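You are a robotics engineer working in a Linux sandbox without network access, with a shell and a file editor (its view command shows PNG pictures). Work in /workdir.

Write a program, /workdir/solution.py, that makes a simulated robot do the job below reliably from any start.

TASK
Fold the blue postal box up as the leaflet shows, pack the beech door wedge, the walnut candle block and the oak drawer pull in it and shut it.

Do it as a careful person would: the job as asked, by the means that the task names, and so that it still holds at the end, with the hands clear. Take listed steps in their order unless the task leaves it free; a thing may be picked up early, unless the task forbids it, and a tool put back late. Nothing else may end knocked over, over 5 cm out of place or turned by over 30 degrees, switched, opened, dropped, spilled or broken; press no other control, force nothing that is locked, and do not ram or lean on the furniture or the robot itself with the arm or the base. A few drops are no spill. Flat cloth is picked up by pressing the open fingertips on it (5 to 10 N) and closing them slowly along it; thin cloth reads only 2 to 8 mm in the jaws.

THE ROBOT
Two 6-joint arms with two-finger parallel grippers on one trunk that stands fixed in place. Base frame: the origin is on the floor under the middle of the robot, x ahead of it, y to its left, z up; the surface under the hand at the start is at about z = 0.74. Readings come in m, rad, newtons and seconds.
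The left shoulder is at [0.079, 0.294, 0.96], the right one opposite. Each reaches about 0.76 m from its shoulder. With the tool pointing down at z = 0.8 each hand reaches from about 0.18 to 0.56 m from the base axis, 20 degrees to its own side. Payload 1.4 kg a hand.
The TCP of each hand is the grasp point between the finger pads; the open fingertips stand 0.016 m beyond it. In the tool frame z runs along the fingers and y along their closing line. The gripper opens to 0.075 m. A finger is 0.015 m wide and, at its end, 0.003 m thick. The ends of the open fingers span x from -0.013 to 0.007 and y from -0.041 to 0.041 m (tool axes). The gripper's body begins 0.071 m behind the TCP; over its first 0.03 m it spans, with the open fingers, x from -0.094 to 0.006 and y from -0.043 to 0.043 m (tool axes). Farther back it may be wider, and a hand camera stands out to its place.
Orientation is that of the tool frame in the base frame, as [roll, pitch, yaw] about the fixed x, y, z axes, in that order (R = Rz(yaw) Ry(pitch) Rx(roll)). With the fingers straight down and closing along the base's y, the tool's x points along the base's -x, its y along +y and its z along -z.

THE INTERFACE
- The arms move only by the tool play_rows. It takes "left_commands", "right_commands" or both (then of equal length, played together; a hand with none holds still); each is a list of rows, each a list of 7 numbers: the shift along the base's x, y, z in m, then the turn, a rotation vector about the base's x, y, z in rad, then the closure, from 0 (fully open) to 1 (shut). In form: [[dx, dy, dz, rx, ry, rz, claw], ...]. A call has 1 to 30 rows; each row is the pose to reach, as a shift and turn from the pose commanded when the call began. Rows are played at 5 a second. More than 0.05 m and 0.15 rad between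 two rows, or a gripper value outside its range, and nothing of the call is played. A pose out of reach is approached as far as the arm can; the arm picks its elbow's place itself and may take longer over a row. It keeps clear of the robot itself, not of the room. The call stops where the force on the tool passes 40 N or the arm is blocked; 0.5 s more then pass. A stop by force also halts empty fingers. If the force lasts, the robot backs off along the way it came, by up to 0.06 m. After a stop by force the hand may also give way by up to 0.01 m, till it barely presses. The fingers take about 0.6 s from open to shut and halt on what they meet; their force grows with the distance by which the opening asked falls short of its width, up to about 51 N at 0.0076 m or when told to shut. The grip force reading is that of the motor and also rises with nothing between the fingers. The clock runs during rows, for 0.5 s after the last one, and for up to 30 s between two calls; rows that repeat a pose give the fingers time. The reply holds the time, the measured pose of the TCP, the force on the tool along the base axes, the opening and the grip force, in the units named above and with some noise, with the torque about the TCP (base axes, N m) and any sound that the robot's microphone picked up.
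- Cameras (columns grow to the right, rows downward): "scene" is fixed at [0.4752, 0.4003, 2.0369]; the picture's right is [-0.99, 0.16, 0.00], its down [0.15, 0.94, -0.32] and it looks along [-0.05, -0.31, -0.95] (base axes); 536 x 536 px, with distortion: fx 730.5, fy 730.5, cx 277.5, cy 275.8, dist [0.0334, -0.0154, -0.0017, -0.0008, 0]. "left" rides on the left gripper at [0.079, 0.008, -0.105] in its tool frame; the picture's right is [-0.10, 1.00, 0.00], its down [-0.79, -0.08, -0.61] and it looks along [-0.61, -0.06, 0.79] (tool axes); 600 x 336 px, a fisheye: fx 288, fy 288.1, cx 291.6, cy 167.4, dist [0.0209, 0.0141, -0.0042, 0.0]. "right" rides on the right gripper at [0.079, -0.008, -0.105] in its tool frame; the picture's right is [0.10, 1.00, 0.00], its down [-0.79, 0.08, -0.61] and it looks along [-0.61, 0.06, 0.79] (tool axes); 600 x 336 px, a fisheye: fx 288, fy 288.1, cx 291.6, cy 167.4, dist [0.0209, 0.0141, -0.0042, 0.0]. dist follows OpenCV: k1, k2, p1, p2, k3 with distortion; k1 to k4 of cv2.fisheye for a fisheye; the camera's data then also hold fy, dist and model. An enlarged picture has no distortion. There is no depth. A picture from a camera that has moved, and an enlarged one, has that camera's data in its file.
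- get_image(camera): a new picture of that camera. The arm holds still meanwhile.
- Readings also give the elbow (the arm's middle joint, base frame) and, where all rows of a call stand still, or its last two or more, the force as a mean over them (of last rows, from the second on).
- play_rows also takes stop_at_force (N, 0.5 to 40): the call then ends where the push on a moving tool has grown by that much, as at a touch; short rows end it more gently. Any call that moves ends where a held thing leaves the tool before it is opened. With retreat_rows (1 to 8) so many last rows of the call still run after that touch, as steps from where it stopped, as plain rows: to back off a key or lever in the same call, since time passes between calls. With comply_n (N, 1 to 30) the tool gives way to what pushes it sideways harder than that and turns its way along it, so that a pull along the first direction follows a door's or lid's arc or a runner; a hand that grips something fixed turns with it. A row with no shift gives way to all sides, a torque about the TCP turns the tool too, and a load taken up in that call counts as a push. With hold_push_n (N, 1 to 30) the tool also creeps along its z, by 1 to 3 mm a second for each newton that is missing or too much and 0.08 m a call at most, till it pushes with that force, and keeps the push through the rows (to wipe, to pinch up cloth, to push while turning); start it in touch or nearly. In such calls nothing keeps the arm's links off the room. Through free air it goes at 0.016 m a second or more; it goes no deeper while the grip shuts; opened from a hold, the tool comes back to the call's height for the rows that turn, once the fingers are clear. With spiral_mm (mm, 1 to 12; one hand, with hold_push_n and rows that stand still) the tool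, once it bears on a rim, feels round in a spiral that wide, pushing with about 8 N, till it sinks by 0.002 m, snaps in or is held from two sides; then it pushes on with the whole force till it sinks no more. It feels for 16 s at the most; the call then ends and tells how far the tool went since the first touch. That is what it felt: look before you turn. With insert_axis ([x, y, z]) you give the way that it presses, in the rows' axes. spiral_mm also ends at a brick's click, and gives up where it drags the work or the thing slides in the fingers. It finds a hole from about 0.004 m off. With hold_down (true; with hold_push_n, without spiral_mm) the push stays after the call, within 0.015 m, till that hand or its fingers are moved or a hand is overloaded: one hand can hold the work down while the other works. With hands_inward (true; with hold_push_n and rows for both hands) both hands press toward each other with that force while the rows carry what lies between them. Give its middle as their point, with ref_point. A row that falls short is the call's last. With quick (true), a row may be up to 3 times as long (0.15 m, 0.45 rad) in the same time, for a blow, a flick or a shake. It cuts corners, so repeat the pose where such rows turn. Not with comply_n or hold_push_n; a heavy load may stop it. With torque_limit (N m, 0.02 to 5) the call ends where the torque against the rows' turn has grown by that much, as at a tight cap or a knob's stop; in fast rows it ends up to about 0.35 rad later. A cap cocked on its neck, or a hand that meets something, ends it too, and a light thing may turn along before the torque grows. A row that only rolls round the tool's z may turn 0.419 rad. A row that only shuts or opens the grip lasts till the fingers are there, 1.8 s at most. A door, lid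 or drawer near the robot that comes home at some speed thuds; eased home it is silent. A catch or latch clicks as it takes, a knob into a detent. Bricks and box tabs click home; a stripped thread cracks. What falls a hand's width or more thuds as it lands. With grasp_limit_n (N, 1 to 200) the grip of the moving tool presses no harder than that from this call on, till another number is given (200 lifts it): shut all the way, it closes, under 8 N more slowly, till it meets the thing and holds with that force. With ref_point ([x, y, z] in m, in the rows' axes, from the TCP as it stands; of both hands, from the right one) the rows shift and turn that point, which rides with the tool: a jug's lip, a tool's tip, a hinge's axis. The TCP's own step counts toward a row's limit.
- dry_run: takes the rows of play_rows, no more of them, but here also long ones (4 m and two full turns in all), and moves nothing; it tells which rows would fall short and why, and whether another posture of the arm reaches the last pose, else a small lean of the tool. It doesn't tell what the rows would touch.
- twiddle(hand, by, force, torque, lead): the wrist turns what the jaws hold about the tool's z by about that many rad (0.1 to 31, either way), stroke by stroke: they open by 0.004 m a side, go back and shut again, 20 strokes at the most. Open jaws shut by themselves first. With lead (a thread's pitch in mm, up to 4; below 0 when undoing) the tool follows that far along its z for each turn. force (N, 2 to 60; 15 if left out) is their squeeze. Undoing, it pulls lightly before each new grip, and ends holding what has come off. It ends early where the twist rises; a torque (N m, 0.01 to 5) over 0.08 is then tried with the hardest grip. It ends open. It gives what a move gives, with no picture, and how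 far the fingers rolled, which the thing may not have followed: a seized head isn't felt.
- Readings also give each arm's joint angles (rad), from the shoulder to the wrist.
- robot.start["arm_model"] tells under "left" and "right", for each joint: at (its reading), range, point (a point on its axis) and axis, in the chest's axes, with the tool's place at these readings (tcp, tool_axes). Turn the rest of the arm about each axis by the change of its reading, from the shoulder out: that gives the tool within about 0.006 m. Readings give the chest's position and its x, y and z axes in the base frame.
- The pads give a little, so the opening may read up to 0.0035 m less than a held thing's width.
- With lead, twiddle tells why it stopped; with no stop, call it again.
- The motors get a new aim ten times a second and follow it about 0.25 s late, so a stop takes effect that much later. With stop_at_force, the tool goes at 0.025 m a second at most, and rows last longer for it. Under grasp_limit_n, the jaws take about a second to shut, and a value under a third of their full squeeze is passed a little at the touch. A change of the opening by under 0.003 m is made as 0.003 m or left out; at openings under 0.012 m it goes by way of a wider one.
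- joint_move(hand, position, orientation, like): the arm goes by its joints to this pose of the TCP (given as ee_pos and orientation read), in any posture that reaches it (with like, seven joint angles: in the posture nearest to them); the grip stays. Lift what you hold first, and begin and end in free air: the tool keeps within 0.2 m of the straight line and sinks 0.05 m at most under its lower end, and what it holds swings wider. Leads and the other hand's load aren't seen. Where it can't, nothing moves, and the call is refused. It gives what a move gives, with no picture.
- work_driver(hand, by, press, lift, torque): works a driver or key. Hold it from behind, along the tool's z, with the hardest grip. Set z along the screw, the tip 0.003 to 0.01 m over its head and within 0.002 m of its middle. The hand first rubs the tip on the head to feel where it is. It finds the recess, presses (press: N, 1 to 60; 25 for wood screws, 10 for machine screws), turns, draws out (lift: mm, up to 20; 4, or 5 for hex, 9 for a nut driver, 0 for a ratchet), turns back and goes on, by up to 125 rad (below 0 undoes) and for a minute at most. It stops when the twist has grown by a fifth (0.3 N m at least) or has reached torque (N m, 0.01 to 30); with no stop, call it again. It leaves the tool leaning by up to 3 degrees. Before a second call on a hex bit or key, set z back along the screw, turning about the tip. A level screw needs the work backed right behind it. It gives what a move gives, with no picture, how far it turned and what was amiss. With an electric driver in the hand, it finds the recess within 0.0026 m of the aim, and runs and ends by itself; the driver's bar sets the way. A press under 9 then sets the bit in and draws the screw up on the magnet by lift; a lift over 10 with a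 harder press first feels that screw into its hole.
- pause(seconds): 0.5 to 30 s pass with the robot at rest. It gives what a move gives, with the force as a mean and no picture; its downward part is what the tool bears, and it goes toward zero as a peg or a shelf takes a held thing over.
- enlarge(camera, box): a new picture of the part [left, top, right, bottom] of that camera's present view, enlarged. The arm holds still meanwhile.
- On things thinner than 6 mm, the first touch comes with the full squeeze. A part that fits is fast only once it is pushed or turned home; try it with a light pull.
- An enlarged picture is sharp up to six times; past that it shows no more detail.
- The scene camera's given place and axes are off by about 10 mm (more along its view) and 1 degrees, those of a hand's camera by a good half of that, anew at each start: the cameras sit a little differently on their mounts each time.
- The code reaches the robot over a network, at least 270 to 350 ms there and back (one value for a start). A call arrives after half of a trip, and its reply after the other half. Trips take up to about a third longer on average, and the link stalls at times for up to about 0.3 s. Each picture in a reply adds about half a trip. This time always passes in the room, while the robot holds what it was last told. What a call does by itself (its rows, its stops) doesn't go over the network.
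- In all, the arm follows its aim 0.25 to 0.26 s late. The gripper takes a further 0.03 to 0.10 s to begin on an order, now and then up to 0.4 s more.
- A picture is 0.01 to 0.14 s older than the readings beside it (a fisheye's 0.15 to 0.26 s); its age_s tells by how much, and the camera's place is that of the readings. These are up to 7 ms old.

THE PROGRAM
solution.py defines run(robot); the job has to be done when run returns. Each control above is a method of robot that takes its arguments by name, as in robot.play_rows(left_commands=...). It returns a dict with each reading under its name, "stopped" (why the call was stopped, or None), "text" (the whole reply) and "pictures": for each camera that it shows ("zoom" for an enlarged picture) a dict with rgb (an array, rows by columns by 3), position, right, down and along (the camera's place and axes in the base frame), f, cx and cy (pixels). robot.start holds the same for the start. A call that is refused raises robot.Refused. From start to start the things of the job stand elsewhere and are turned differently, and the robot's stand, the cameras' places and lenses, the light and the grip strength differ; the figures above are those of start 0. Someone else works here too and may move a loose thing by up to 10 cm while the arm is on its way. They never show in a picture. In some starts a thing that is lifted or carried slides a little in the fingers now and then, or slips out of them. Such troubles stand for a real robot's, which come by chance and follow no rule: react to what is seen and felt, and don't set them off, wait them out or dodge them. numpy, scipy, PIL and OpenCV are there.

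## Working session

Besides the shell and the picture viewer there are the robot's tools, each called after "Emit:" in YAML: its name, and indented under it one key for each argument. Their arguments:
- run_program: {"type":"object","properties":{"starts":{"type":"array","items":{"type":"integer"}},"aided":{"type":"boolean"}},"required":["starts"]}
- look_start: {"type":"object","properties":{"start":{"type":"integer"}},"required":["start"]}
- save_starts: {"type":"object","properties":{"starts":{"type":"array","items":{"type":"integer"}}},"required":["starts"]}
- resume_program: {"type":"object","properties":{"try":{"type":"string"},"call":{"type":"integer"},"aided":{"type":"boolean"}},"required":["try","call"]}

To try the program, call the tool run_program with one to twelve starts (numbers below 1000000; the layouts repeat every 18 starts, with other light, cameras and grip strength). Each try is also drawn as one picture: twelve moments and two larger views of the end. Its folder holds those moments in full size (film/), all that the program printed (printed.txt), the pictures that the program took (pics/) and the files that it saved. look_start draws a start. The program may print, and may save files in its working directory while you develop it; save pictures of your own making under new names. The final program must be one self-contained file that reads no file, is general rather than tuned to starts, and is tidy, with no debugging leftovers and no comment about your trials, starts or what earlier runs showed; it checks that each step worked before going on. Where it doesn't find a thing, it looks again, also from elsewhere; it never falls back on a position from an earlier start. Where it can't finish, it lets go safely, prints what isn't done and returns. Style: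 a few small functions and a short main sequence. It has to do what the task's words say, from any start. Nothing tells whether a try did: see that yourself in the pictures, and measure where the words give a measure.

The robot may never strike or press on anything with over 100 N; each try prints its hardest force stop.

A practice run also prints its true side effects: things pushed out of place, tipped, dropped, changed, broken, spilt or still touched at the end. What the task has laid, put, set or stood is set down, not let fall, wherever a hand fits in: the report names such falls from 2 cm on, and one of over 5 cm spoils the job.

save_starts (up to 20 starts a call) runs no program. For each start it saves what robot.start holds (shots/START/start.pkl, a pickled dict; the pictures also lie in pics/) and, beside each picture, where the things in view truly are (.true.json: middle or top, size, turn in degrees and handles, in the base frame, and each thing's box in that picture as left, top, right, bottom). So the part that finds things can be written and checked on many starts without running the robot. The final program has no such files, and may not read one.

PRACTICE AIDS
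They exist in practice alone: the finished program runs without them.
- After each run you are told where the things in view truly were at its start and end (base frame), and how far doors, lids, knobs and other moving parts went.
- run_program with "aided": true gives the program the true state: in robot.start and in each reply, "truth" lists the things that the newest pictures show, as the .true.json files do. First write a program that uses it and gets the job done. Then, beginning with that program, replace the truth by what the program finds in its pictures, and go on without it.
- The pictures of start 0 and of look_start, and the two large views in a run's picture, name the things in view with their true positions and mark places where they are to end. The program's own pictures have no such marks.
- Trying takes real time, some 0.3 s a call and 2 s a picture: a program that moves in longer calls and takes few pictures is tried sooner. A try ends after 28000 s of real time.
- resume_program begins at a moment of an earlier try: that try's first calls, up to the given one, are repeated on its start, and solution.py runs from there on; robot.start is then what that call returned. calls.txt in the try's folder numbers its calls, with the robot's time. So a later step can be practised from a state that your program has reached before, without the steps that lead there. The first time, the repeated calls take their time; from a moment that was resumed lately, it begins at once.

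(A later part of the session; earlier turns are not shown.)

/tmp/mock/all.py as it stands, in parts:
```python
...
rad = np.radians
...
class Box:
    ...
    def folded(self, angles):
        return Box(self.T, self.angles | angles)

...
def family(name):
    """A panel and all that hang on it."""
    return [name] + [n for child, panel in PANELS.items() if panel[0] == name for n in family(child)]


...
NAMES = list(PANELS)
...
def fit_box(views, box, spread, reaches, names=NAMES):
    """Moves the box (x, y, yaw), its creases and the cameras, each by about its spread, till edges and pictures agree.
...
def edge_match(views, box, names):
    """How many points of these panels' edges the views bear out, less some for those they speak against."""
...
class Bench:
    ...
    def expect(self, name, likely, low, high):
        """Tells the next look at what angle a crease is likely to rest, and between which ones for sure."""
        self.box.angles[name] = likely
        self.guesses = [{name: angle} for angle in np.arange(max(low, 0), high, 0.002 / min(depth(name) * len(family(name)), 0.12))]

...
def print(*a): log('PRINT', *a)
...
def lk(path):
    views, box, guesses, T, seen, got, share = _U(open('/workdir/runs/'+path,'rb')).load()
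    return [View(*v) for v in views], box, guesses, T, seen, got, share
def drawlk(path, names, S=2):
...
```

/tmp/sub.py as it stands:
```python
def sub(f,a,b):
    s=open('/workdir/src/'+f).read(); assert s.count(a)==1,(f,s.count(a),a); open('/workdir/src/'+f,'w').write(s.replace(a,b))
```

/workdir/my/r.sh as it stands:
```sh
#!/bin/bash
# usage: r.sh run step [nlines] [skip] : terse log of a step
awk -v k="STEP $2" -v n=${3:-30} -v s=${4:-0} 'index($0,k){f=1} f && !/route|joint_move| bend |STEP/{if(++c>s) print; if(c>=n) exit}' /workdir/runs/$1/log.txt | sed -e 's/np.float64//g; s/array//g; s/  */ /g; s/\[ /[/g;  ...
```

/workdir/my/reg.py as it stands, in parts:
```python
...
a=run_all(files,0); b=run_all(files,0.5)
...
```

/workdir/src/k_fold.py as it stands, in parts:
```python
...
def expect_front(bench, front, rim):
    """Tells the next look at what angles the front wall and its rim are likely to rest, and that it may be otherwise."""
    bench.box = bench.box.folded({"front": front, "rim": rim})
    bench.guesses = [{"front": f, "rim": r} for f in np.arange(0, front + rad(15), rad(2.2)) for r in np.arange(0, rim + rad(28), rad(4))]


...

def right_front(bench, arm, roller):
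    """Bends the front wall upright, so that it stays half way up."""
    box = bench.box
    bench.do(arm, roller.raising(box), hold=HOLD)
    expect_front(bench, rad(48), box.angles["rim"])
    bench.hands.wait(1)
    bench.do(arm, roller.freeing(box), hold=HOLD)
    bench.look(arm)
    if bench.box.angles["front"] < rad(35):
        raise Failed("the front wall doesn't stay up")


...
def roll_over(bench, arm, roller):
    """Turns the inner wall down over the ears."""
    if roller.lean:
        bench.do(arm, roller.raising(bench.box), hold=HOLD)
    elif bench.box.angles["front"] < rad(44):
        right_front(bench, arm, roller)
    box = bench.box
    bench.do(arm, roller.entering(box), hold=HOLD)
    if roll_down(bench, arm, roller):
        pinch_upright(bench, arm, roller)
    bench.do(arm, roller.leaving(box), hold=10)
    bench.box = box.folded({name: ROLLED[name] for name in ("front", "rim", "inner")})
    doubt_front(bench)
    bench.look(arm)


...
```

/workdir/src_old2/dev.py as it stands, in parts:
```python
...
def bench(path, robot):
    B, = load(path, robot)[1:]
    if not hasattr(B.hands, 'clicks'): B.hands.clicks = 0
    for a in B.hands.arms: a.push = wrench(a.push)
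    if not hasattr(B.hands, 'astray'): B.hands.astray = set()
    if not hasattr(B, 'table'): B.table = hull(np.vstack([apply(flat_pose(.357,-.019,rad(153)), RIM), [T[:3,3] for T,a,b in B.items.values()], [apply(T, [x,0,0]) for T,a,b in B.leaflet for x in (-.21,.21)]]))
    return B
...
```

```bash
cd /workdir; cat src/m_lid.py src/n_main.py src/dev.py; cat my/one.py; cat my/off.py
```

```text
# ---------------------------------------------------------------- the back wall and the lid

SHUT = {"back": rad(88), "lid": rad(93), "flap": rad(86), "wing+": rad(92), "wing-": rad(92)}


def lid_height(box):
    """How far the lid's end stands over the table."""
    return box.crease("flap")[2, 3]


class Closer:
    """The hand that takes the lid over, leaning back; places are those of its front finger, from the back wall's crease."""

    def __init__(self, yaw, pitch, along):
        self.R, self.along, self.cost = leaning(yaw, 0, rad(31)) @ about(1, pitch), along, abs(pitch) / 150 + abs(along) / 30

    def stroke(self, box, points, widths=0, pushes=(0, 0, 0)):
        return stroke(box.crease("back"), self.R, np.array(points) + self.along * Y + corner_drop(self.R) * Z, widths, pushes, 0.07, -X)

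    def lifting(self, box, angles, width, back=0, pull=0):
        """The jaws stand astride the flap and take the lid's end up."""
        angles, back = np.broadcast_arrays(np.atleast_1d(angles), back)
        R = about(1, -0.6 * angles) @ self.R
        points = arc(0.204, angles, self.along) - R[:, :, 2] * (0.018 + back[:, None])
        return stroke(box.crease("back"), R, points, width, arc(pull, angles + 0.6), 0.08)

    def entering(self, box):
        """Comes down over the flap's edge, and goes on along the flap."""
        R = about(1, -0.6 * box.angles["back"]) @ self.R
        edge = apply(inv(box.crease("back")) @ box.crease("flap"), arc(depth("flap"), box.angles["flap"], self.along))
        return chain(stroke(box.crease("back"), R, edge - np.outer([0.028, 0], R[:, 2]), 0.036), self.lifting(box, box.angles["back"], 0.036))

    def freeing(self, box):
        return self.lifting(box, rad(32), 0.036, [0, 0, 0, 0.045])

    def raising(self, box):
        """From under the lid's end to the back wall, which it pushes upright."""
        low = np.clip(1e3 * lid_height(box) - 16, 30, 70)
        points = np.array([[235, 0, low + 5], [200, 0, low], [175, 0, low + 15], [150, 0, 110], [95, 0, 150], [45, 0, 150],
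                           [20, 0, 100], [3, 0, 45], [3, 0, 45]]) / 1e3
        return self.stroke(box, points, 0, np.outer([0, 0, 1, 1, 1, 1.5, 2.5, 4, 4], -X))

    def leaving(self, box):
        return self.stroke(box, np.array([[30, 0, 70], [80, 0, 120], [150, 0, 140], [175, 0, 165]]) / 1e3)

    def pushing(self, box, angles, offset=0):
        """Behind the lid, with the back wall and the lid together bent so far."""
        angles = np.atleast_1d(angles)
        r = np.interp(angles, rad([45, 75, 100, 135, 145, 180]), [0.158, 0.138, 0.135, 0.074, 0.061, 0.058])
        points = arc(0.051, np.minimum(angles, np.pi / 2)) + arc(r, angles) + arc(0.004, angles - np.pi / 2)
        return self.stroke(box, points - np.outer(np.interp(angles, rad([45, 75]), [0.018, 0]), Z) + offset,
                           np.interp(angles, rad([100, 135]), [0, 0.073]), arc(np.interp(angles, rad([110, 135]), [1.5, 0]), angles + np.pi / 2))

    def on_lid(self, box, x, z, pushes=(0, 0, 0)):
        """The front finger is on the lid, and the other one behind the back wall."""
        return self.stroke(box, [x, 0, z], 0.073, pushes)


CLOSERS = [Closer(*how) for how in product((np.pi / 2, -np.pi / 2), rad([0, 15, -15, 30, -30]), (0, 0.03, -0.03))]


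def back_task(box):
    holds = presses([[u, v, CARD] for v in (0.02, -0.01) for u in (0, 0.025, -0.025)])
    return Task([Work([c.entering(box), c.lifting(box, rad([35, 68]), 0.02), c.freeing(box),
                       c.raising(box), c.leaving(box)], holds, -HOLD * Z, c.cost, c) for c in CLOSERS], family("back"), [{"back": a} for a in rad([30, 60, 90])], 0.003)


def break_back(bench, arm, closer):
    """Takes the lid's end up by the flap, so that it stays off the table."""
    box, start = bench.box, bench.box.angles["back"]
    bench.do(arm, closer.entering(box), hold=HOLD)
    bench.expect("back", rad(24), rad(-2), rad(50))
    bench.hands.grip(arm, 0)
    bench.do(arm, closer.lifting(box, np.linspace(start, rad(68), 8)[1:], 0, pull=2), hold=HOLD)
    bench.hands.wait(3)
    bench.do(arm, closer.lifting(box, rad([60, 50, 40, 32]), 0), hold=HOLD)
    bench.do(arm, closer.freeing(box), hold=HOLD)
    bench.look(arm)


def raise_back(bench):
    """Pushes the back wall upright, and lets it come back to where it rests."""
    if bench.box.angles["back"] < rad(15) and bench.box.angles["flap"] < rad(30):
        nip_up(bench, bench.plan(nip_task(bench.box, "flap")))
    plan = bench.plan(back_task(bench.box))
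    arm, closer = plan.arm, plan.work.how
    bench.begin(plan)
    if bench.box.angles["back"] < rad(15):
        break_back(bench, arm, closer)
    if lid_height(bench.box) > 0.05:
        bench.do(arm, closer.raising(bench.box), hold=HOLD)
        bench.expect("back", rad(40), rad(10), rad(60))
        bench.hands.wait(2)
        bench.do(arm, closer.leaving(bench.box), hold=HOLD)
    bench.end(plan)
    if bench.box.angles["back"] < rad(28):
        raise Failed("the back wall doesn't stay up")


class Tucker:
    """The hand that leans out over the front wall; places are those of its upper finger, from that wall's crease."""

    def __init__(self, R, along):
        self.leant, self.steep, self.along = R, about(1, rad(22) - np.arctan2(-R[0, 2], -R[2, 2])) @ R, along

    def stroke(self, box, x, z, width=0, push=0, aside=0, steep=True):
        R = self.steep if steep else self.leant
        return stroke(box.crease("front"), R, np.array([x, self.along + aside, z]) + corner_drop(R) * Z, width, -push * X, 0.08, -X)

    def holding(self, box):
        """The jaws' ends stand astride the wall's top corner."""
        return self.stroke(box, -0.006, 0.0535, 0.01, steep=False)

    def leaving(self, box):
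        return chain(*(self.stroke(box, x, z, 0.02, steep=False) for x, z in ((-0.003, 0.064), (0.03, 0.07))), self.stroke(box, 0.045, 0.07))

    def retreating(self, box):
        return chain(self.stroke(box, 0.005, 0.075), self.stroke(box, 0.05, 0.1))


def shut_task(box):
    tuckers = [Tucker(leaning(yaw, 0, lean) @ about(1, pitch), along) for along, lean, pitch, yaw
               in product((0, 0.025, -0.025), rad([42, 35]), rad([0, 15, -15, 30, -30]), rad([90, -90]))]
    holds = np.array([tucker.holding(box).poses[0] for tucker in tuckers])
    later = np.array([chain(tucker.leaving(box), tucker.retreating(box)).poses for tucker in tuckers])
    return Task([Work([c.pushing(box, box.angles["back"] + box.angles["lid"], [0.04, 0, 0]), c.pushing(box, rad([75, 100, 120, 135, 156, 180]))],
                      holds, -HOLD * Z, c.cost, c, later) for c in CLOSERS],
                family("back"), [{"back": a, "lid": b} for a, b in rad([[60, 0], [90, 0], [90, 22], [90, 45]])], 0.003)


def lower_lid(bench, arm, closer):
    """Takes the lid over till the flap hangs just before the front wall; gives how much higher the hand has to aim."""
    box, offset = bench.box, np.zeros(3)
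    for angles in np.array_split(np.linspace(box.angles["back"] + box.angles["lid"], rad(135), 10), 4):
        bench.do(arm, closer.pushing(box, angles), hold=HOLD)
    for point in np.array([[-47, 0, 96], [-48, 0, 86], [-52, 0, 83]]) / 1e3:
        bench.do(arm, closer.on_lid(box, *(point + offset)[::2]), hold=HOLD)
        offset += 0.7 * (point - bench.place(arm, "back", -1)) * [1, 0, 1]
    return offset[2]


def tuck_flap(bench, arm, closer, tucker, offset):
    """One hand pushes the flap in behind the front wall, then the other one presses the lid down; tells whether it gave way."""
    box, other = bench.box, bench.hands.other(arm)
    for x, push in ((0.024, 0), (0.008, 2), (-0.005, 3), (-0.013, 3.5), (-0.015, 4)):
        bench.do_both({other: tucker.stroke(box, x, 0.068, 0, push), arm: closer.on_lid(box, -0.061, 0.079 + offset, -X)})
        offset += 0.6 * (0.079 - bench.place(arm, "back", -1)[2])
    for z, press, aside in ((0.073, 1, 0.006), (0.066, 4, -0.006), (0.063, 7, 0.006), (0.063, 10, 0)):
        bench.do_both({other: tucker.stroke(box, -0.015, 0.064, 0, 4, aside), arm: closer.on_lid(box, -0.061, z + offset, -X - press * Z)})
    down = bench.place(arm, "back", -1)[2] < 0.069
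    if not down:
        bench.do(arm, closer.on_lid(box, -0.061, 0.085))
    bench.do(other, tucker.retreating(box))
    return down


def shut_lid(bench):
    plan = bench.plan(shut_task(bench.box))
    bench.begin(plan, 0.01)
    arm, closer, other = plan.arm, plan.work.how, bench.hands.other(plan.arm)
    hold = inv(bench.box.crease("front")) @ plan.hold
    tucker, sprung_open = Tucker(hold[:3, :3], hold[1, 3]), [{"back": a, "lid": b} for a in rad(np.arange(40, 68, 2)) for b in rad(np.arange(30, 64, 2.5))]
    bench.guesses = sprung_open
    offset = lower_lid(bench, arm, closer)
    bench.hands.grip(other, 0.02)
    bench.do(other, tucker.leaving(bench.box))
    for _ in range(3):
        if tuck_flap(bench, arm, closer, tucker, offset):
            bench.do(arm, closer.on_lid(bench.box, -0.059, 0.054, -14 * Z))
            bench.box, bench.guesses = bench.box.folded(SHUT), [SHUT, SHUT | {"flap": rad(26)}]
            bench.look(other)
            if bench.box.angles["flap"] > rad(60):
                break
            bench.do(arm, closer.on_lid(bench.box, -0.061, 0.082))
        bench.do(other, tucker.stroke(bench.box, 0.05, 0.07))
    bench.hands.wait(4)
    bench.do(arm, chain(closer.on_lid(bench.box, -0.055, 0.065), closer.on_lid(bench.box, -0.02, 0.13)))
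    bench.guesses = [SHUT] + sprung_open
    bench.look(other)
    if bench.box.angles["back"] + bench.box.angles["lid"] < rad(172):
        raise Failed("the lid doesn't stay shut")


# ---------------------------------------------------------------- the job

STEPS = [("finding the things", calibrate),
         ("folding the side walls up", lambda bench: fold_each(bench, ["side+", "side-"], nip_task, nip_up)),
         ("folding the ears in", lambda bench: fold_each(bench, [name for name in NAMES if kind(name) == "ear"], ear_task, fold_ear)),
         ("folding the front wall up", raise_front),
         ("rolling the inner wall in", roll_front),
         ("folding the wings and the flap up", lambda bench: fold_each(bench, ["wing+", "wing-", "flap"], nip_task, nip_up)),
         ("folding the back wall up", raise_back),
         ("packing the drawer pull", partial(pack, "oak")),
         ("packing the door wedge", partial(pack, "beech")),
         ("packing the candle block", partial(pack, "walnut")),
         ("shutting the lid", shut_lid)]


def attempt(bench, step, tries=5):
    """Does a step; where it goes wrong, lets go, looks again and starts it over. Tells whether it got done."""
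    for k in range(tries):
        bench.whim = 0.012 if k else 0.001
        try:
            if k:
                bench.let_go()
            if k and step is not calibrate:
                bench.look()
            step(bench)
            return True
        except (Failed, bench.hands.robot.Refused) as trouble:
            print(trouble)
    return False


def run(robot):
    bench = Bench(robot)
    left = list(dropwhile(lambda step: attempt(bench, step[1]), STEPS))
    with suppress(Failed, robot.Refused):
        bench.let_go()
    print("Not done: " + ", ".join(what for what, _ in left) if left else "The box is folded, packed and shut.")


# ---------------------------------------------------------------- DEV
import pickle, time, os, traceback
np.set_printoptions(precision=3, suppress=True, linewidth=220)
_DEV = dict(calls=0, t=0.0, truth={}, last=None, G=None, seen=set(), help=False, dump=True, notes=True, t0=time.time())
def log(*a):
    line = f"[{_DEV['calls']} {_DEV['t']:.0f}s] " + " ".join(f"{x:.3f}" if isinstance(x, float) else str(x) for x in a)
    with open("log.txt", "a") as f: f.write(line + "\n")
_NAMES = {'right side':'side+','left side':'side-','right front ear':'front ear+','left front ear':'front ear-','right back ear':'back ear+','left back ear':'back ear-',
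 'front wall':'front','wall top':'rim','inner wall':'inner','back wall':'back','lid':'lid','lid flap':'flap','right lid wing':'wing+','left lid wing':'wing-'}
class Spy:
    def __init__(s, robot):
        s.r = robot; s.start = robot.start; s.Refused = robot.Refused; s.note(robot.start)
    def note(s, r):
        _DEV['t'] = r.get('t', _DEV['t']); _DEV['last'] = {k: v for k, v in r.items() if k != 'pictures'}
        _DEV['seen'] = set()
        for t in r.get('truth') or []:
            n = t['name'].replace('blue postal box ', ''); n = _NAMES.get(n, n); _DEV['truth'][n] = t; _DEV['seen'].add(n)
    def __getattr__(s, n):
        def f(**k):
            if _DEV['t'] - _DEV.get('step_t', 0) > 520: raise RuntimeError('dev cap')
            try: r = getattr(s.r, n)(**k)
            except s.Refused as e: _DEV['calls'] += 1; log('REFUSED', n, e); raise
            _DEV['calls'] += 1; s.note(r)
            ex = [l for l in r['text'].split('\n') if not l.startswith(('left', 'right', 't:', 'taken', 'chest', 'stops so')) or 'short' in l]
            if any(ex) and n not in ('enlarge', 'get_image'): log('TEXT', ex)
            if n == 'joint_move': log('joint_move', k['hand'])
            return r
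        return f
def tr(*names):
    T = _DEV['truth']; b = T.get('blue postal box')
    if not b: return ''
    now = {n: round(T[n]['now'], 1 if n in ('rim', 'inner') and T['inner']['now'] > 95 else None) for n in PANELS if n in T and 'inner' in T or n in T and n != 'rim'}; now['box'] = (*np.round(np.array(b['centre'][:2])*1e3).astype(int).tolist(), b['yaw'], b['tilt'])
    old = _DEV.get('told', {}) if not names else {}; _DEV['told'] = now
    return " ".join(f"{n.replace(' ear','E')}={v}{'' if n in _DEV['seen'] or n == 'box' else '?'}" for n, v in now.items() if v != old.get(n, 0))
def true_box():
    T = _DEV['truth']; b = T['blue postal box']
    ang = {n: rad(T[n]['now']) for n in PANELS if n in T}
    x0 = np.r_[b['centre'][:2], rad(b['yaw'])]
    m = Box(np.eye(4), ang); P = [np.zeros(2)]; Q = [b['centre'][:2]]
    for n in PANELS:
        if n in T and n in _DEV['seen'] and 'pivot' in T[n] and n[:4] != 'wing' and 'ear' not in n and abs(m.crease(n)[2,3]) < .003:
            P.append(m.crease(n)[:2, 3]); Q.append(T[n]['pivot'][:2])
    P = np.c_[np.array(P), np.zeros(len(P))]
    x = least_squares(lambda x: np.r_[(apply(flat_pose(*x), P)[:, :2] - Q).ravel(), (x[2]-x0[2])*.05], x0).x
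    return Box(flat_pose(*x), ang)
def true_items():
    G = np.eye(4) if _DEV['G'] is None else _DEV['G']
    return {n.split()[0]: G @ flat_pose(*t['centre'][:2], rad(t['yaw'])) for n, t in _DEV['truth'].items() if n.split()[0] in SIZES}
def keep(name, B):
    r = B.hands.robot; B.hands.robot = None
    pickle.dump((_DEV, B, {c: r.start['pictures'][c] for c in r.start['pictures']}), open(f"ck_{name}.pkl", "wb")); B.hands.robot = r
    log("CHECKPOINT", name, "call", _DEV['calls'], 'real %.0f' % (time.time() - _DEV['t0']), tr(1))
class _U(pickle.Unpickler):
    def find_class(s, m, n):
        return globals()[n] if n in globals() and isinstance(globals()[n], type) and not m.startswith(('numpy', 'scipy')) else super().find_class(m, n)
def load(path, robot):
    d, B, pics = _U(open(path, "rb")).load(); _DEV.update({k: v for k, v in d.items() if k not in ('help', 'dump', 'notes', 't0')})
    for a in B.hands.arms: a.error = np.vstack([a.error, np.zeros((6 - len(a.error), 6))])
    B.bends = getattr(B, 'bends', Counter())
    B.locked = getattr(B, 'locked', ROLLED if B.box.angles['inner'] > 1.4 else {})
    B.hands.robot = Spy(robot); B.hands.robot.start = dict(robot.start, pictures=pics)
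    return B
def publish():
    import sys, types
    m = types.ModuleType(Arm.__module__); m.__dict__.update(globals()); sys.modules[Arm.__module__] = m
def describe(plan):
    if plan.arm is None: return ''
    d=lambda T: "p%s cam %.0f lean %.0f to %.0f" % (np.round(T[:3,3]*1e3), np.degrees(azimuth(T[:3,0])), np.degrees(np.arccos(-T[2,2])), np.degrees(azimuth(-T[:3,2])))
    return plan.arm.side + ' ' + d(plan.work.strokes[0].poses[0]) + ('' if plan.hold is None else ' HOLD ' + d(plan.hold))
def _note(B, arm, s):
    p = apply(inv(B.box.T), arm.tip()[:3, 3])
    F = inv(B.box.T) @ arm.tip(arm.q - .12 * (arm.aim - arm.q), arm.way)
    if _DEV['notes']: log('  at', np.round(p*1e3).astype(int), 'off', np.round((p - s.poses[-1][:3, 3])*1e3).astype(int), 'flex', np.round((F[:3, 3] - s.poses[-1][:3, 3])*1e3).astype(int),
        np.round(np.degrees(turn_of(F[:3, :3] @ s.poses[-1][:3, :3].T))).astype(int), 'F', np.round(arm.force @ B.box.T[:3, :3]).astype(int), 'w%.0f' % (arm.width*1e3), tr())
_do, _both, _look, _track, _fit_item, _slide, _calibrate = Bench.do, Bench.do_both, Bench.look, track, fit_item, slide, calibrate
def do_(B, arm, s, **k):
    r = _do(B, arm, s, **k); _note(B, arm, s); return r
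def both_(B, strokes):
    _both(B, strokes)
    for arm, s in strokes.items(): _note(B, arm, s)
def raw(v): return (v.picture, v.T, v.doubt)
def truth_now():
    if 'blue postal box' not in _DEV['truth'] or _DEV['G'] is None: return None
    b = true_box(); return Box(_DEV['G'] @ b.T, b.angles)
def track(views, box, guesses, locked):
    t = time.process_time(); r = _track(views, box, guesses, locked)
    _DEV['tracked'] = ([raw(v) for v in views], box, guesses, r, time.process_time() - t); return r
def look_(B, arm=None):
    _DEV['seen_any'] = set(); prior = B.box
    try: moved = _look(B, arm)
    finally:
        T = truth_now(); views, box, guesses, (got, share), secs = _DEV.pop('tracked')
        if _DEV['dump']: pickle.dump((views, box, guesses, T, _DEV['seen'], got, share), open('look_%04d.pkl' % _DEV['calls'], 'wb'))
    if T is None:
        log('look share %.2f moved %.0f' % (share, moved*1e3), ' '.join('%s=%.0f' % (n.replace(' ear','E'), np.degrees(a)) for n, a in B.box.angles.items() if abs(a - _DEV.get('shown', {}).get(n, 0)) > rad(2))); _DEV['shown'] = dict(B.box.angles)
        return moved
    e = place_of(inv(T.T) @ B.box.T); bad = {n: np.degrees(B.box.angles[n] - T.angles[n]) for n in NAMES[1:] if n in _DEV['seen']}
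    far = np.abs(e * [1, 1, .1]).max() > .005 or any(abs(v) > (20 if n in ('rim', 'inner') else 8) for n, v in bad.items())
    log('LOOK' if far else 'look', 'share %.2f %.1fs moved %.0f err %.1f %.1f %.1f' % (share, secs, moved*1e3, e[0]*1e3, e[1]*1e3, np.degrees(e[2])),
        ' '.join('%s%+.0f' % (n.replace(' ear','E')+':', v) for n, v in bad.items() if abs(v) > (8 if n in ('rim', 'inner') else 2.5)), '|', tr())
    if far and _DEV['help']:
        B.box = Box(T.T, B.box.angles | {n: T.angles[n] for n in bad})
        moved = np.abs(apply(inv(prior.T) @ T.T, prior.corners()) - prior.corners()).max()
    return moved
def fit_item(views, name, middle, span, taken=(), trust=0):
    r = _fit_item(views, name, middle, span, taken, trust); T = true_items().get(name)
    if _DEV['G'] is not None and (len(views) > 1 or views[0].picture['f'] > 1000):
        if _DEV['dump']: pickle.dump(([raw(v) for v in views], name, middle, span, taken, T, r), open('item_%04d.pkl' % _DEV['calls'], 'wb'))
        if T is not None: log('   item err', name, np.round(place_of(inv(T) @ r[0]) * [1e3, 1e3, 57.3]), [(t['centre'][2], t.get('tilt')) for n, t in _DEV['truth'].items() if n.startswith(name)])
    return r
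_fit_arms = fit_arms
def fit_arms(tours, blank):
    if _DEV['dump']: pickle.dump((tours, blank), open('tours_%04d.pkl' % _DEV['calls'], 'wb'))
    return _fit_arms(tours, blank)
def slide(B, goal):
    log('SLIDE from', place_of(B.box.T) * [1, 1, 57.3], 'to', place_of(goal) * [1, 1, 57.3]); _DEV['slides'] = _DEV.get('slides', 0) + 1
    _slide(B, goal); log('slid', place_of(inv(goal) @ B.box.T) * [1e3, 1e3, 57.3])
Bench.do, Bench.do_both, Bench.look = do_, both_, look_
_print = print
def print(*a): log('PRINT', *a)
def steps(B, first, last=99):
    for k, (what, step) in list(enumerate(STEPS))[first:last + 1]:
        log('STEP', k, what); _DEV['step_t'] = _DEV['t']
        if not attempt(B, step): log('FAILED', what); return False
        if k == 0 and 'blue postal box' in _DEV['truth']:
            _DEV['G'] = B.box.T @ inv(true_box().T); log('G', place_of(inv(true_box().T) @ B.box.T) * [1e3, 1e3, 57.3], {n: np.round(place_of(inv(true_items().get(n, T)) @ T) * [1e3, 1e3, 57.3]) for n, T in B.items.items()})
        keep(str(k), B)
    if last > 10: B.let_go(); B.hands.picture('scene'); log('DONE', tr(1))
    return True
def auto(robot, more=99, last=99):
    import glob, re
    if robot.start['t'] < 1: return steps(Bench(Spy(robot)), 0, min(more - 1, last))
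    for f in sorted(glob.glob('/workdir/runs/*/log.txt'))[::-1]:
        for t, k in re.findall(r' (\d+)s\] CHECKPOINT (\d+)', open(f).read()):
            if abs(int(t) - robot.start['t']) < 3:
                path = f.replace('log.txt', 'ck_%s.pkl' % k); B = _U(open(path, 'rb')).load()[1]
                if all(np.abs(np.array(robot.start[a.side + '_joint angles'])[JOINTS] - a.q).max() < .01 for a in B.hands.arms):
                    B = load(path, robot); log('RESUMED', path); return steps(B, int(k) + 1, min(int(k) + more, last))
    log('no checkpoint')
def run(robot):
    publish()
    try: main(robot)
    except Exception: log(traceback.format_exc()); _print(traceback.format_exc()[-400:])
def why(arm, T, width, push, things, panels):
    q, margin = arm.solve(T); aim = q + arm.strain(q, push)
    balls, aimed = arm_balls(arm, q, width), arm_balls(arm, aim, width)
    lim = np.minimum(q - arm.range[:, 0], arm.range[:, 1] - q)
    parts = dict(joint=(np.minimum.reduce([margin, arm.margin(aim), 2.25 - q[..., 2]]) - .03) / 10, card=np.minimum(gaps(balls, panels), over_table(balls))[..., TIPS:].min(-1) + .004,
        things=gaps(balls, things).min(-1) - .008, chest=gaps(aimed, [CHEST]).min(-1) - .008, give=(0.135 - np.linalg.norm(aimed[0][..., 0, :] - balls[0][..., 0, :], axis=-1)) / 2)
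    k = min(parts, key=lambda k: parts[k].min()); i = parts[k].argmin()
    return '%s %.0f@%d%s' % (k, parts[k].min() * 1e3, i, ' j%d' % (lim[i].argmin() + 1 if lim[i].min() < .2 else 0) if k == 'joint' else '')
def whys(B, task, T=None, top=6):
    box = Box(B.box.T if T is None else T, B.box.angles); poses, widths, pushes = joined(task.works); out = []
    for arm in B.hands.arms:
        for k, w in enumerate(task.works):
            out.append((why(arm, box.T @ poses[k], widths[k], wrench(pushes[k], box.T[:3, :3]), B.things(), box.blocks(set(PANELS) - set(task.moving))), arm.side[0], k))
    return sorted(out, key=lambda o: -float(o[0].split()[1].split('@')[0]))[:top]
def attempt(bench, step, tries=1):
    try: step(bench); return True
    except Failed as e: log('PRINT', e); return False
"""offline: exec the sources, then a snippet"""
import os,sys,numpy as np
os.makedirs('/tmp/mock',exist_ok=True); os.chdir('/tmp/mock')
import glob
src=''.join(open(f).read() for f in sorted(glob.glob('/workdir/src/[a-z]_*.py')))+open('/workdir/src/dev.py').read()+open('/workdir/my/vv.py').read()+open('/workdir/my/mock.py').read()+open('/workdir/my/lk.py').read()
open('/tmp/mock/all.py','w').write(src)
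G={'__name__':'<run_path>'}; exec(compile(src,'/tmp/mock/all.py','exec'),G)
G['print']=print; G['log']=lambda *a:print(*[('%.3f'%x if isinstance(x,float) else x) for x in a]); G['publish']()
exec(compile(open('/workdir/'+sys.argv[1]).read() if len(sys.argv)>1 else sys.stdin.read(),'snip','exec'),G)
```

```bash
cd /workdir; cat my/lk.py; my/r.sh 074_start20 3 40 0 200; my/r.sh 074_start20 4 40 0 200
```

```text
def lk(path):
    views, box, guesses, T, seen, got, share = _U(open('/workdir/runs/'+path,'rb')).load()
    return [View(*v) for v in views], box, guesses, T, seen, got, share
def drawlk(path, names, S=2):
    views, box, guesses, T, seen, got, share = lk(path); ims=[]
    for v in views:
        im=cv2.resize(v.picture['rgb'],None,fx=S,fy=S,interpolation=cv2.INTER_CUBIC)
        for b,c in ((T,(0,255,0)),(got,(255,0,0))):
            if b is None: continue
            for n in names:
                k=NAMES.index(n); dots(im,project(v.picture,v.T,apply(b.frames()[k],EDGES[OWNERS==k,:3])),c,S,1)
        ims.append(im)
    h=max(i.shape[0] for i in ims)
    return np.hstack([np.pad(i,((0,h-i.shape[0]),(0,0),(0,0))) for i in ims])
def drawit(path,fit=None,S=1.5,h=100):
    views,name,middle,span,taken,T,r=_U(open('/workdir/runs/'+path,'rb')).load(); ims=[]
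    P=r[0] if fit is None else fit([View(*v) for v in views],name,middle,span)
    for v in views:
        v=View(*v); im=v.picture['rgb'].copy()
        if v.picture.get('model')=='fisheye':
            x,y=project(v.picture,v.T,T[:3,3]+0.014*Z).astype(int).clip(0,[600,336]); off=np.array([x-h,y-h]); k=S
            im=np.pad(im,((h,h),(h,h),(0,0)))[y:y+2*h,x:x+2*h]
        else: off=0; k=2*h*S/536
        im=cv2.resize(im,(int(2*h*S),)*2,interpolation=cv2.INTER_AREA)
        for Q,c in ((T,(0,255,0)),(P,(255,0,0))): dots(im,project(v.picture,v.T,apply(Q,item_corners(name)))-off,c,k,2)
        ims.append(im)
    return np.hstack(ims)
[214] plan ['front'] 0.010 left p[-0. -175. 53.] cam 1 lean 16 to -18
[218] look 0.72 0.1s moved 2 err -1.3 0.5 0.1 | side+=81
[219] TRY 7
[220] at [5 -179 1] off [5 -4 -2] F [1 -3 9] w40 front=0
[221] at [4 -164 2] off [4 4 -1] F [6 -10 4] w40 
[222] at [5 -134 68] off [5 7 -2] F [3 -5 -4] w40 front=18 rim=31 inner=14
[223] at [1 -172 45] off [1 3 1] F [-4 4 -1] w40 front=3 rim=11 inner=0
[225] look 0.69 0.6s moved 1 err -2.3 0.2 -0.0 | 
[226] at [1 -163 7] off [1 4 0] F [4 -7 3] w40 front=2
[227] at [2 -139 53] off [2 7 -1] F [1 -5 -3] w40 front=16 rim=29 inner=11
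[228] at [2 -130 60] off [2 0 -2] F [6 -10 1] w40 front=18 rim=38 inner=13
[229] at [2 -112 61] off [2 1 -1] F [5 -8 2] w40 front=16 rim=59
[230] at [1 -105 60] off [1 0 0] F [6 -9 3] w40 front=14 rim=70
[231] at [2 -100 58] off [2 2 0] F [5 -8 2] w40 rim=80 inner=12
[232] at [2 -113 5] off [2 1 1] F [5 -11 5] w38 front=0 rim=78 inner=7
[233] at [3 -92 43] off [3 -13 2] F [6 -13 4] w38 front=49 rim=46 inner=2
[234] at [0 -135 129] off [0 1 -1] F [2 1 -3] w41 front=22 rim=41 inner=1
[237] look 0.69 1.9s moved 2 err -0.6 -0.3 -0.2 | 
[237] CHECKPOINT 3 call 237 real 85 front=22 rim=41 inner=1 side+=81 bE+=90 fE+=90 side-=79 bE-=84 fE-=91 box=(394, -36, -173)
[237] plan ['front'] 0.019 left p[0. -132. 112.] cam -0 lean 0 to -180
[240] look 0.51 0.1s moved 1 err -0.6 0.5 -0.2 | 
[242] at [-1 -43 41] off [-1 3 2] F [8 -12 1] w75 front=88 inner=2 back=3 fE+=91 fE-=92 box=(394, -36, -173.0, 3)
[244] at [2 -93 117] off [2 3 1] F [0 1 -3] w75 front=46 inner=1 back=0 fE+=92 fE-=91 box=(394, -36, -173)
[246] LOOK 0.51 2.5s moved 2 err -1.0 -1.2 -0.1 front:-20 rim:+30 | 
[246] PRINT the front wall doesn't stay up
[246] FAILED rolling the inner wall in
[237] plan ['front'] 0.019 left p[0. -132. 112.] cam -0 lean 0 to -180
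[240] look 0.51 0.1s moved 1 err -0.6 0.5 -0.2 | 
[242] at [-1 -43 41] off [-1 3 2] F [8 -12 1] w75 front=88 inner=2 back=3 fE+=91 fE-=92 box=(394, -36, -173.0, 3)
[244] at [2 -93 117] off [2 3 1] F [0 1 -3] w75 front=46 inner=1 back=0 fE+=92 fE-=91 box=(394, -36, -173)
[246] LOOK 0.51 2.5s moved 2 err -1.0 -1.2 -0.1 front:-20 rim:+30 | 
[246] PRINT the front wall doesn't stay up
[246] FAILED rolling the inner wall in
```

```bash
cd /workdir; python3 my/off.py <<'E'
im=drawlk('074_start20/look_0246.pkl',['front','rim','inner'],1)
cv2.imwrite('/workdir/my/a.png',im[...,::-1])
views, box, guesses, T, seen, got, share = lk('074_start20/look_0246.pkl')
print({n:round(np.degrees(box.angles[n])) for n in ('front','rim','inner')},{n:round(np.degrees(T.angles[n])) for n in ('front','rim','inner')},{n:round(np.degrees(got.angles[n])) for n in ('front','rim','inner')})
moving=set(family('front'))
loose = {name for name in NAMES if abs(box.angles[name]) > 0.08}
spread = np.r_[0.015, 0.015, 0.08, [rad(4 if name in loose else 0.7) for name in NAMES[1:]]]
now, sv = fit_box(views, box, np.r_[spread[:3], spread[3:] / 3], (24, 14, 8, 5), set(NAMES) - moving)[:2]
for f in range(20,60,3):
    print(f, ' '.join('%3.0f/%3.0f'%tuple(edge_match([v], now.folded({'front':rad(f),'rim':rad(r)}), moving) for v in sv) for r in range(30,80,5)))
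E
```

```text
{'front': 48, 'rim': 44, 'inner': 0} {'front': 46, 'rim': 41, 'inner': 1} {'front': 27, 'rim': 71, 'inner': 1}
20 -35/  3 -28/  3 -23/  3 -20/  2 -20/  1 -20/ -1 -21/ -3 -18/-19 -16/ -7 -12/ -0
23 -20/  4 -19/  3 -20/  2 -18/  2 -19/  1 -20/ -1 -18/ -2 -16/-17 -12/  1  66/ -0
26 -18/  2 -19/  1 -18/  1 -19/ -0 -20/ -1 -18/ -3 -16/-21 -14/ -0  39/ -1  14/ -1
29 -18/  1 -18/  0 -18/  0 -19/ -2 -18/ -4 -16/ -6 -14/ -5  -0/ -1  37/ -1  -4/-16
32 -17/  1 -17/  1 -18/ -1 -17/ -3 -16/ -5 -14/-19 -10/ -1  17/ -1  -4/ -8  -4/ -8
35 -15/  1 -15/ -2 -16/ -3 -16/ -4 -12/-18  -9/ -1  11/ -0  -4/ -0  -3/-14  -4/ -7
38 -14/ -0 -14/ -2 -14/ -3 -11/ -2  -8/  6  16/  2   3/  1  -1/-12  -3/ -5  -6/ -4
41 -11/ -2 -10/ -2  -8/ -1  -6/-11  19/  3 -21/  3   2/  3  -1/ -4 -16/ -3 -20/ -3
44  -7/ -0  -8/ -0  -4/  1  19/  4  -1/  5   4/  4  -0/ -7  -8/ -0 -20/ -0 -24/  1
47  -5/ -1  -4/  1  18/  1   4/  3   9/  3   0/ -9  -3/ -2 -19/ -2 -24/ -1 -25/  0
50  -7/ -2  14/ -2   2/  1 -28/  1  -1/  1  -4/ -4 -19/ -3 -24/ -2 -25/ -1 -20/ -1
53  10/  5  -1/  7 -25/  3  -4/  3  -5/ -4 -16/  1 -22/  1 -26/  2 -19/  2 -27/  2
56  -4/-13  -4/  1  -4/  2  -8/ -5 -10/ -3 -22/ -2 -28/ -1 -20/ -1 -27/ -1 -27/ -2
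59  -6/  0 -16/  1  -9/  1  -9/ -4 -22/ -4 -26/ -2 -20/ -3 -28/ -4 -28/ -3 -27/ -2
```

View /workdir/my/a.png

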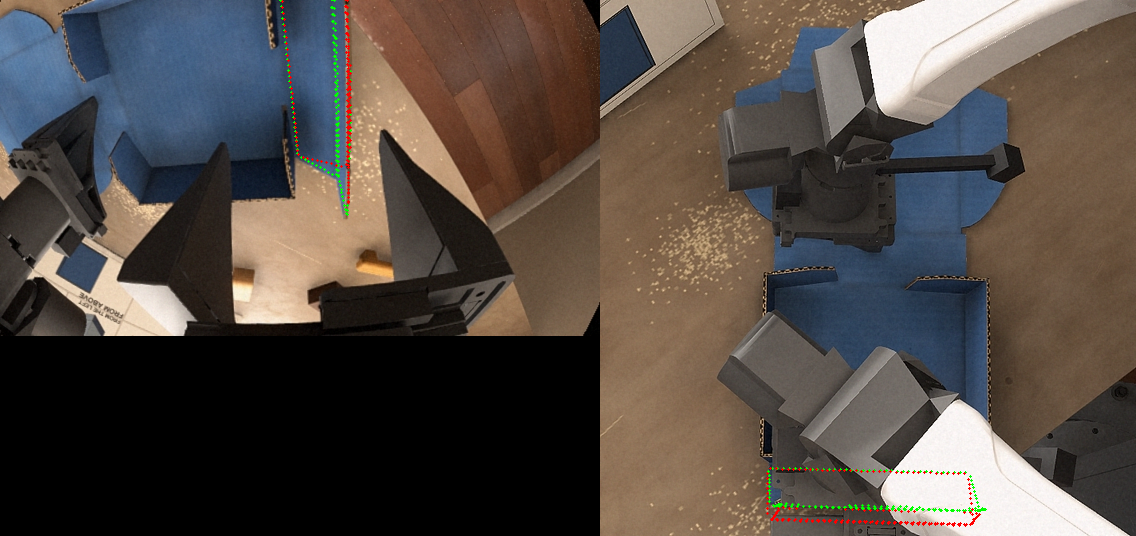

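```bash
cd /workdir; PYTHONPATH=my python3 - <<'E'
from sub import sub
sub('k_fold.py','''    expect_front(bench, rad(48), box.angles["rim"])
''','''    bench.expect("front", rad(47), rad(25), rad(62))
''')
sub('k_fold.py','''    elif bench.box.angles["front"] < rad(44):
        right_front''','''    else:
        right_front''')
E
./b.sh 'auto(robot)' my/one.py
```

```text
(no output)
```

Emit:
resume_program:
  try: "070_start20"
  call: 214
  aided: true

```text
start 20: the program ran to its end; ended at 1256 s after 316 calls; force stops 0; side effects: none; picture: runs/075_start20/film.png
truly, at the start (base frame, m): blue postal box middle [0.459, -0.03, 0.741], turned 140.0 degrees; beech door wedge middle [0.726, -0.023, 0.754], turned -10.0 degrees; blue postal box inside top [0.458, -0.031, 0.743], turned 140.0 degrees; walnut candle block middle [0.742, 0.121, 0.754], turned -53.0 degrees; oak drawer pull middle [0.644, 0.191, 0.754], turned -111.0 degrees; blue postal box right back ear middle [0.304, -0.038, 0.741], turned to 0.0 degrees (shut 90.0, open 0.0); blue postal box right lid wing middle [0.244, -0.126, 0.741], turned to 0.0 degrees (shut 90.0, open 0.0); blue postal box back wall middle [0.389, -0.111, 0.741], turned to -0.0 degrees (shut 90.0, open 0.0); blue postal box lid middle [0.323, -0.189, 0.741], turned to 0.0 degrees (shut 90.0, open 0.0); blue postal box right front ear middle [0.443, 0.125, 0.741], turned to -0.0 degrees (shut 90.0, open 0.0); blue postal box right side middle [0.373, 0.043, 0.741], turned to 0.0 degrees (shut 90.0, open 0.0); blue postal box lid flap middle [0.26, -0.263, 0.741], turned to 0.0 degrees (shut 90.0, open 0.0); blue postal box left lid wing middle [0.398, -0.257, 0.741], turned to 0.0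 degrees (shut 90.0, open 0.0); blue postal box left back ear middle [0.475, -0.183, 0.741], turned to 0.0 degrees (shut 90.0, open 0.0); blue postal box front wall middle [0.528, 0.052, 0.741], turned to -0.0 degrees (shut 90.0, open 0.0); blue postal box wall top middle [0.547, 0.074, 0.741], turned to -0.0 degrees (shut 90.0, open 0.0)
truly, at the end (base frame, m): blue postal box middle [0.389, -0.008, 0.741], turned -163.0 degrees; beech door wedge middle [0.526, 0.136, 0.746], turned 5.0 degrees; blue postal box inside top [0.39, -0.009, 0.743], turned -163.0 degrees; walnut candle block middle [0.742, 0.121, 0.754], turned -53.0 degrees; oak drawer pull middle [0.446, 0.01, 0.757], turned -77.0 degrees; blue postal box lid flap middle [0.461, -0.249, 0.88], turned to 45.7 degrees (shut 90.0, open 0.0); blue postal box right lid wing middle [0.362, -0.201, 0.833], turned to 92.2 degrees (shut 90.0, open 0.0); blue postal box lid middle [0.442, -0.186, 0.815], turned to -0.9 degrees (shut 90.0, open 0.0); blue postal box left lid wing middle [0.516, -0.155, 0.833], turned to 96.2 degrees (shut 90.0, open 0.0)
truly, parts that move: blue postal box right back ear turns from 90 (shut) to 0 (open) degrees: 0 at the start, 0 to 90.4 on the way, 90.4 at the end; blue postal box right lid wing turns from 90 (shut) to 0 (open) degrees: 0 at the start, 0 to 158.6 on the way, 92.2 at the end; blue postal box back wall turns from 90 (shut) to 0 (open) degrees: -0 at the start, -0.4 to 90.5 on the way, 35.9 at the end; blue postal box lid turns from 90 (shut) to 0 (open) degrees: 0 at the start, -0.9 to 11.8 on the way, -0.9 at the end; blue postal box right front ear turns from 90 (shut) to 0 (open) degrees: -0 at the start, -0 to 106.5 on the way, 89.6 at the end; blue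 postal box right side turns from 90 (shut) to 0 (open) degrees: 0 at the start, 0 to 91.6 on the way, 90 at the end; blue postal box lid flap turns from 90 (shut) to 0 (open) degrees: 0 at the start, 0 to 94.5 on the way, 45.7 at the end; blue postal box left lid wing turns from 90 (shut) to 0 (open) degrees: 0 at the start, 0 to 161.4 on the way, 96.2 at the end
```

```bash
cd /workdir; my/r.sh 075_start20 4 60 0 170 | sed -n 1,45p; my/r.sh 075_start20 8 30 0 200
```

```text
[237] plan ['front'] 0.019 left p[0. -122. 112.] cam -0 lean 0 to -180
[240] look 0.51 0.1s moved 1 err -0.5 0.4 -0.1 | 
[242] at [-1 -42 41] off [-1 4 2] F [7 -12 0] w75 front=89 rim=40 back=3 fE+=93 side-=83 box=(394, -36, -173.0, 3)
[244] at [3 -93 117] off [3 3 1] F [1 0 -3] w75 front=47 back=0 box=(394, -36, -173)
[246] look 0.47 0.3s moved 1 err -0.2 -0.4 -0.1 | 
[247] at [0 -164 82] off [0 -1 0] F [0 2 2] w51 
[247] BEND 55 12 place [57. 81.] offset [0. 0.]
[248] at [-2 -138 85] off [-2 3 1] F [7 -6 0] w51 front=51 rim=43
[248] BEND 55 42 place [31. 84.] offset [2. -0.]
[249] at [-2 -95 78] off [-2 5 -2] F [5 -6 1] w51 front=73 rim=59 inner=4
[249] BEND 73 70 place [-12. 77.] offset [3. 1.]
[250] at [-3 -78 63] off [-3 4 -4] F [7 -6 4] w51 front=82 rim=75 inner=8 side+=82 fE+=98 fE-=94
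[250] BEND 83 88 place [-29. 62.] offset [4. 2.]
[251] at [-4 -72 58] off [-4 3 2] F [4 -4 6] w51 front=88 rim=76 inner=11 side+=85 fE+=106 side-=85 fE-=102
[251] BEND 85 97 place [-35. 56.] offset [4. -0.]
[252] at [-3 -73 48] off [-3 2 1] F [-1 0 7] w51 rim=88 inner=12 side+=91 side-=90
[252] BEND 86 110 place [-34. 47.] offset [3. -1.]
[253] at [-4 -73 46] off [-4 3 8] F [-2 1 11] w51 rim=90 side+=92 side-=91 fE-=101
[253] BEND 86 113 place [-34. 45.] offset [3. -5.]
[254] at [-4 -73 45] off [-4 3 13] F [-3 2 14] w51 inner=13
[254] BEND 86 115 place [-34. 44.] offset [4. -9.]
[255] at [-4 -72 44] off [-4 9 24] F [-2 3 17] w51 rim=89 inner=15 fE+=105
[255] BEND 86 115 place [-35. 44.] offset [6. -17.]
[256] at [-3 -72 42] off [-3 11 30] F [-2 4 20] w51 rim=87 inner=18 fE+=104
[256] BEND 86 117 place [-35. 42.] offset [9. -24.]
[257] at [-3 -66 41] off [-3 13 37] F [5 -5 20] w37 rim=84 inner=24 fE+=103 fE-=100
[257] BEND 86 119 place [-34. 41.] offset [12. -28.]
[258] at [-2 -76 13] off [-2 6 13] F [2 6 8] w34 front=89 rim=98 inner=62 side+=90 fE+=90 side-=90 fE-=90
[258] BEND 86 161 place [-23. 12.] offset [9. -21.]
[259] at [-3 -68 4] off [-3 2 -9] F [4 -6 2] w30 rim=96 inner=59
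[262] at [-2 -78 13] off [-2 0 -7] F [-3 6 -10] w8 front=90 rim=66.3 inner=113.6 back=2 lid=1 side+=88 side-=88 box=(393, -36, -173.0, 3)
[264] at [-2 -78 2] off [-2 0 -7] F [0 3 8] w9 rim=72.7 inner=107.5 back=0 lid=0 box=(393, -36, -173)
[266] LIMIT 6 w9.2 rim=73.9 inner=106.3
[268] LIMIT 4 w9.2 rim=75.0 inner=105.3 side+=89 side-=89 box=(393, -35, -173)
[270] LIMIT 2.500 w9.2 rim=75.8 inner=104.5
[272] LIMIT 1 w9.2 rim=76.5 inner=103.8
[274] at [-7 -89 93] off [-7 -7 2] F [0 0 -4] w69 rim=76.9 inner=102.1
[277] look 0.11 3.1s moved 4 err 2.3 2.5 -0.1 | 
[278] TEXT ['heard: click, click']
[278] at [-4 -76 67] off [-4 -1 0] F [0 0 -4] w3 rim=83.4 inner=95.8
[281] look 0.45 0.1s moved 3 err -0.3 0.2 -0.1 | 
[281] CHECKPOINT 4 call 281 real 251 front=90 rim=83.4 inner=95.8 side+=89 bE+=90 fE+=90 side-=89 bE-=84 fE-=90 box=(393, -35, -173)
[281] plan ['flap'] 0.020 right p[-0. 298. 58.] cam 0 lean 0 to -180
[284] look 0.63 0.1s moved 3 err 1.7 2.3 0.3 | 
[284] NIP flap 0 12 2 dig 3 toward 0.21 far 0.37 pitch 0
[456] item err beech [1. -1. 1.] [(0.754, 0)]
[456] refit beech [0. 0. 0.] [0.72]
[456] carry beech -0.062 right 1 [-24. 2. 11.] [0.64 0.13 -0.75]
[456] draw beech [-0.141 0.141 0. ] 0.011 [0.68 0.18 -0.71]
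[459] item err beech [1. -1. 1.] [(0.754, 0)]
[459] refit beech [0. 0. 0.] [0.46 0.57]
[464] item beech [0.22 0.03 0.04]
[465] item err beech [1. -1. -178.] [(0.756, 90)]
[465] spot beech [0.719 0.004 3.115] 0.398
[466] item err beech [-136. 105. -6.] [(0.756, 90)]
[466] refit beech [0.751 0.749 0. ] [0.04]
[468] look 0.68 0.1s moved 86 err -0.3 0.9 -0.6 | back=36? lid=-1 box=(389, -8, -163)
[470] item err beech [-410. 37. 28.] [(0.756, 90)]
[470] in box beech 0.305
[470] item beech [0.23 0.04 0.05]
[471] item err beech [-0. -2. -180.] [(0.756, 90)]
[471] spot beech [0.718 0.003 3.089] 0.412
[471] carry beech -0.075 left 1 [-3. 2. 11.] [-0.64 0.13 -0.75]
[471] draw beech [-0.173 0.1 0. ] 0.010 [0.73 -0.42 -0.53]
[474] item err beech [-0. -13. 167.] [(0.756, 90)]
[474] refit beech [-0.75 -10.5 -13.43] [0.39 0.24]
[476] item beech [0.22 0.04 0.05]
[477] item err beech [1. -1. -178.] [(0.756, 90)]
[477] spot beech [0.72 0.004 3.115] 0.416
[478] item err beech [0. -1. -178.] [(0.756, 90)]
[478] refit beech [-0.75 0. 0. ] [0.4]
[478] carry beech -0.075 left 1 [-3. 2. 11.] [-0.64 0.13 -0.75]
[478] draw beech [-0.173 0.1 0. ] 0.010 [0.68 -0.18 -0.71]
[481] item err beech [2. -1. -175.] [(0.756, 90)]
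[481] refit beech [1.5 0. -355.157] [0.17 0.23]
```

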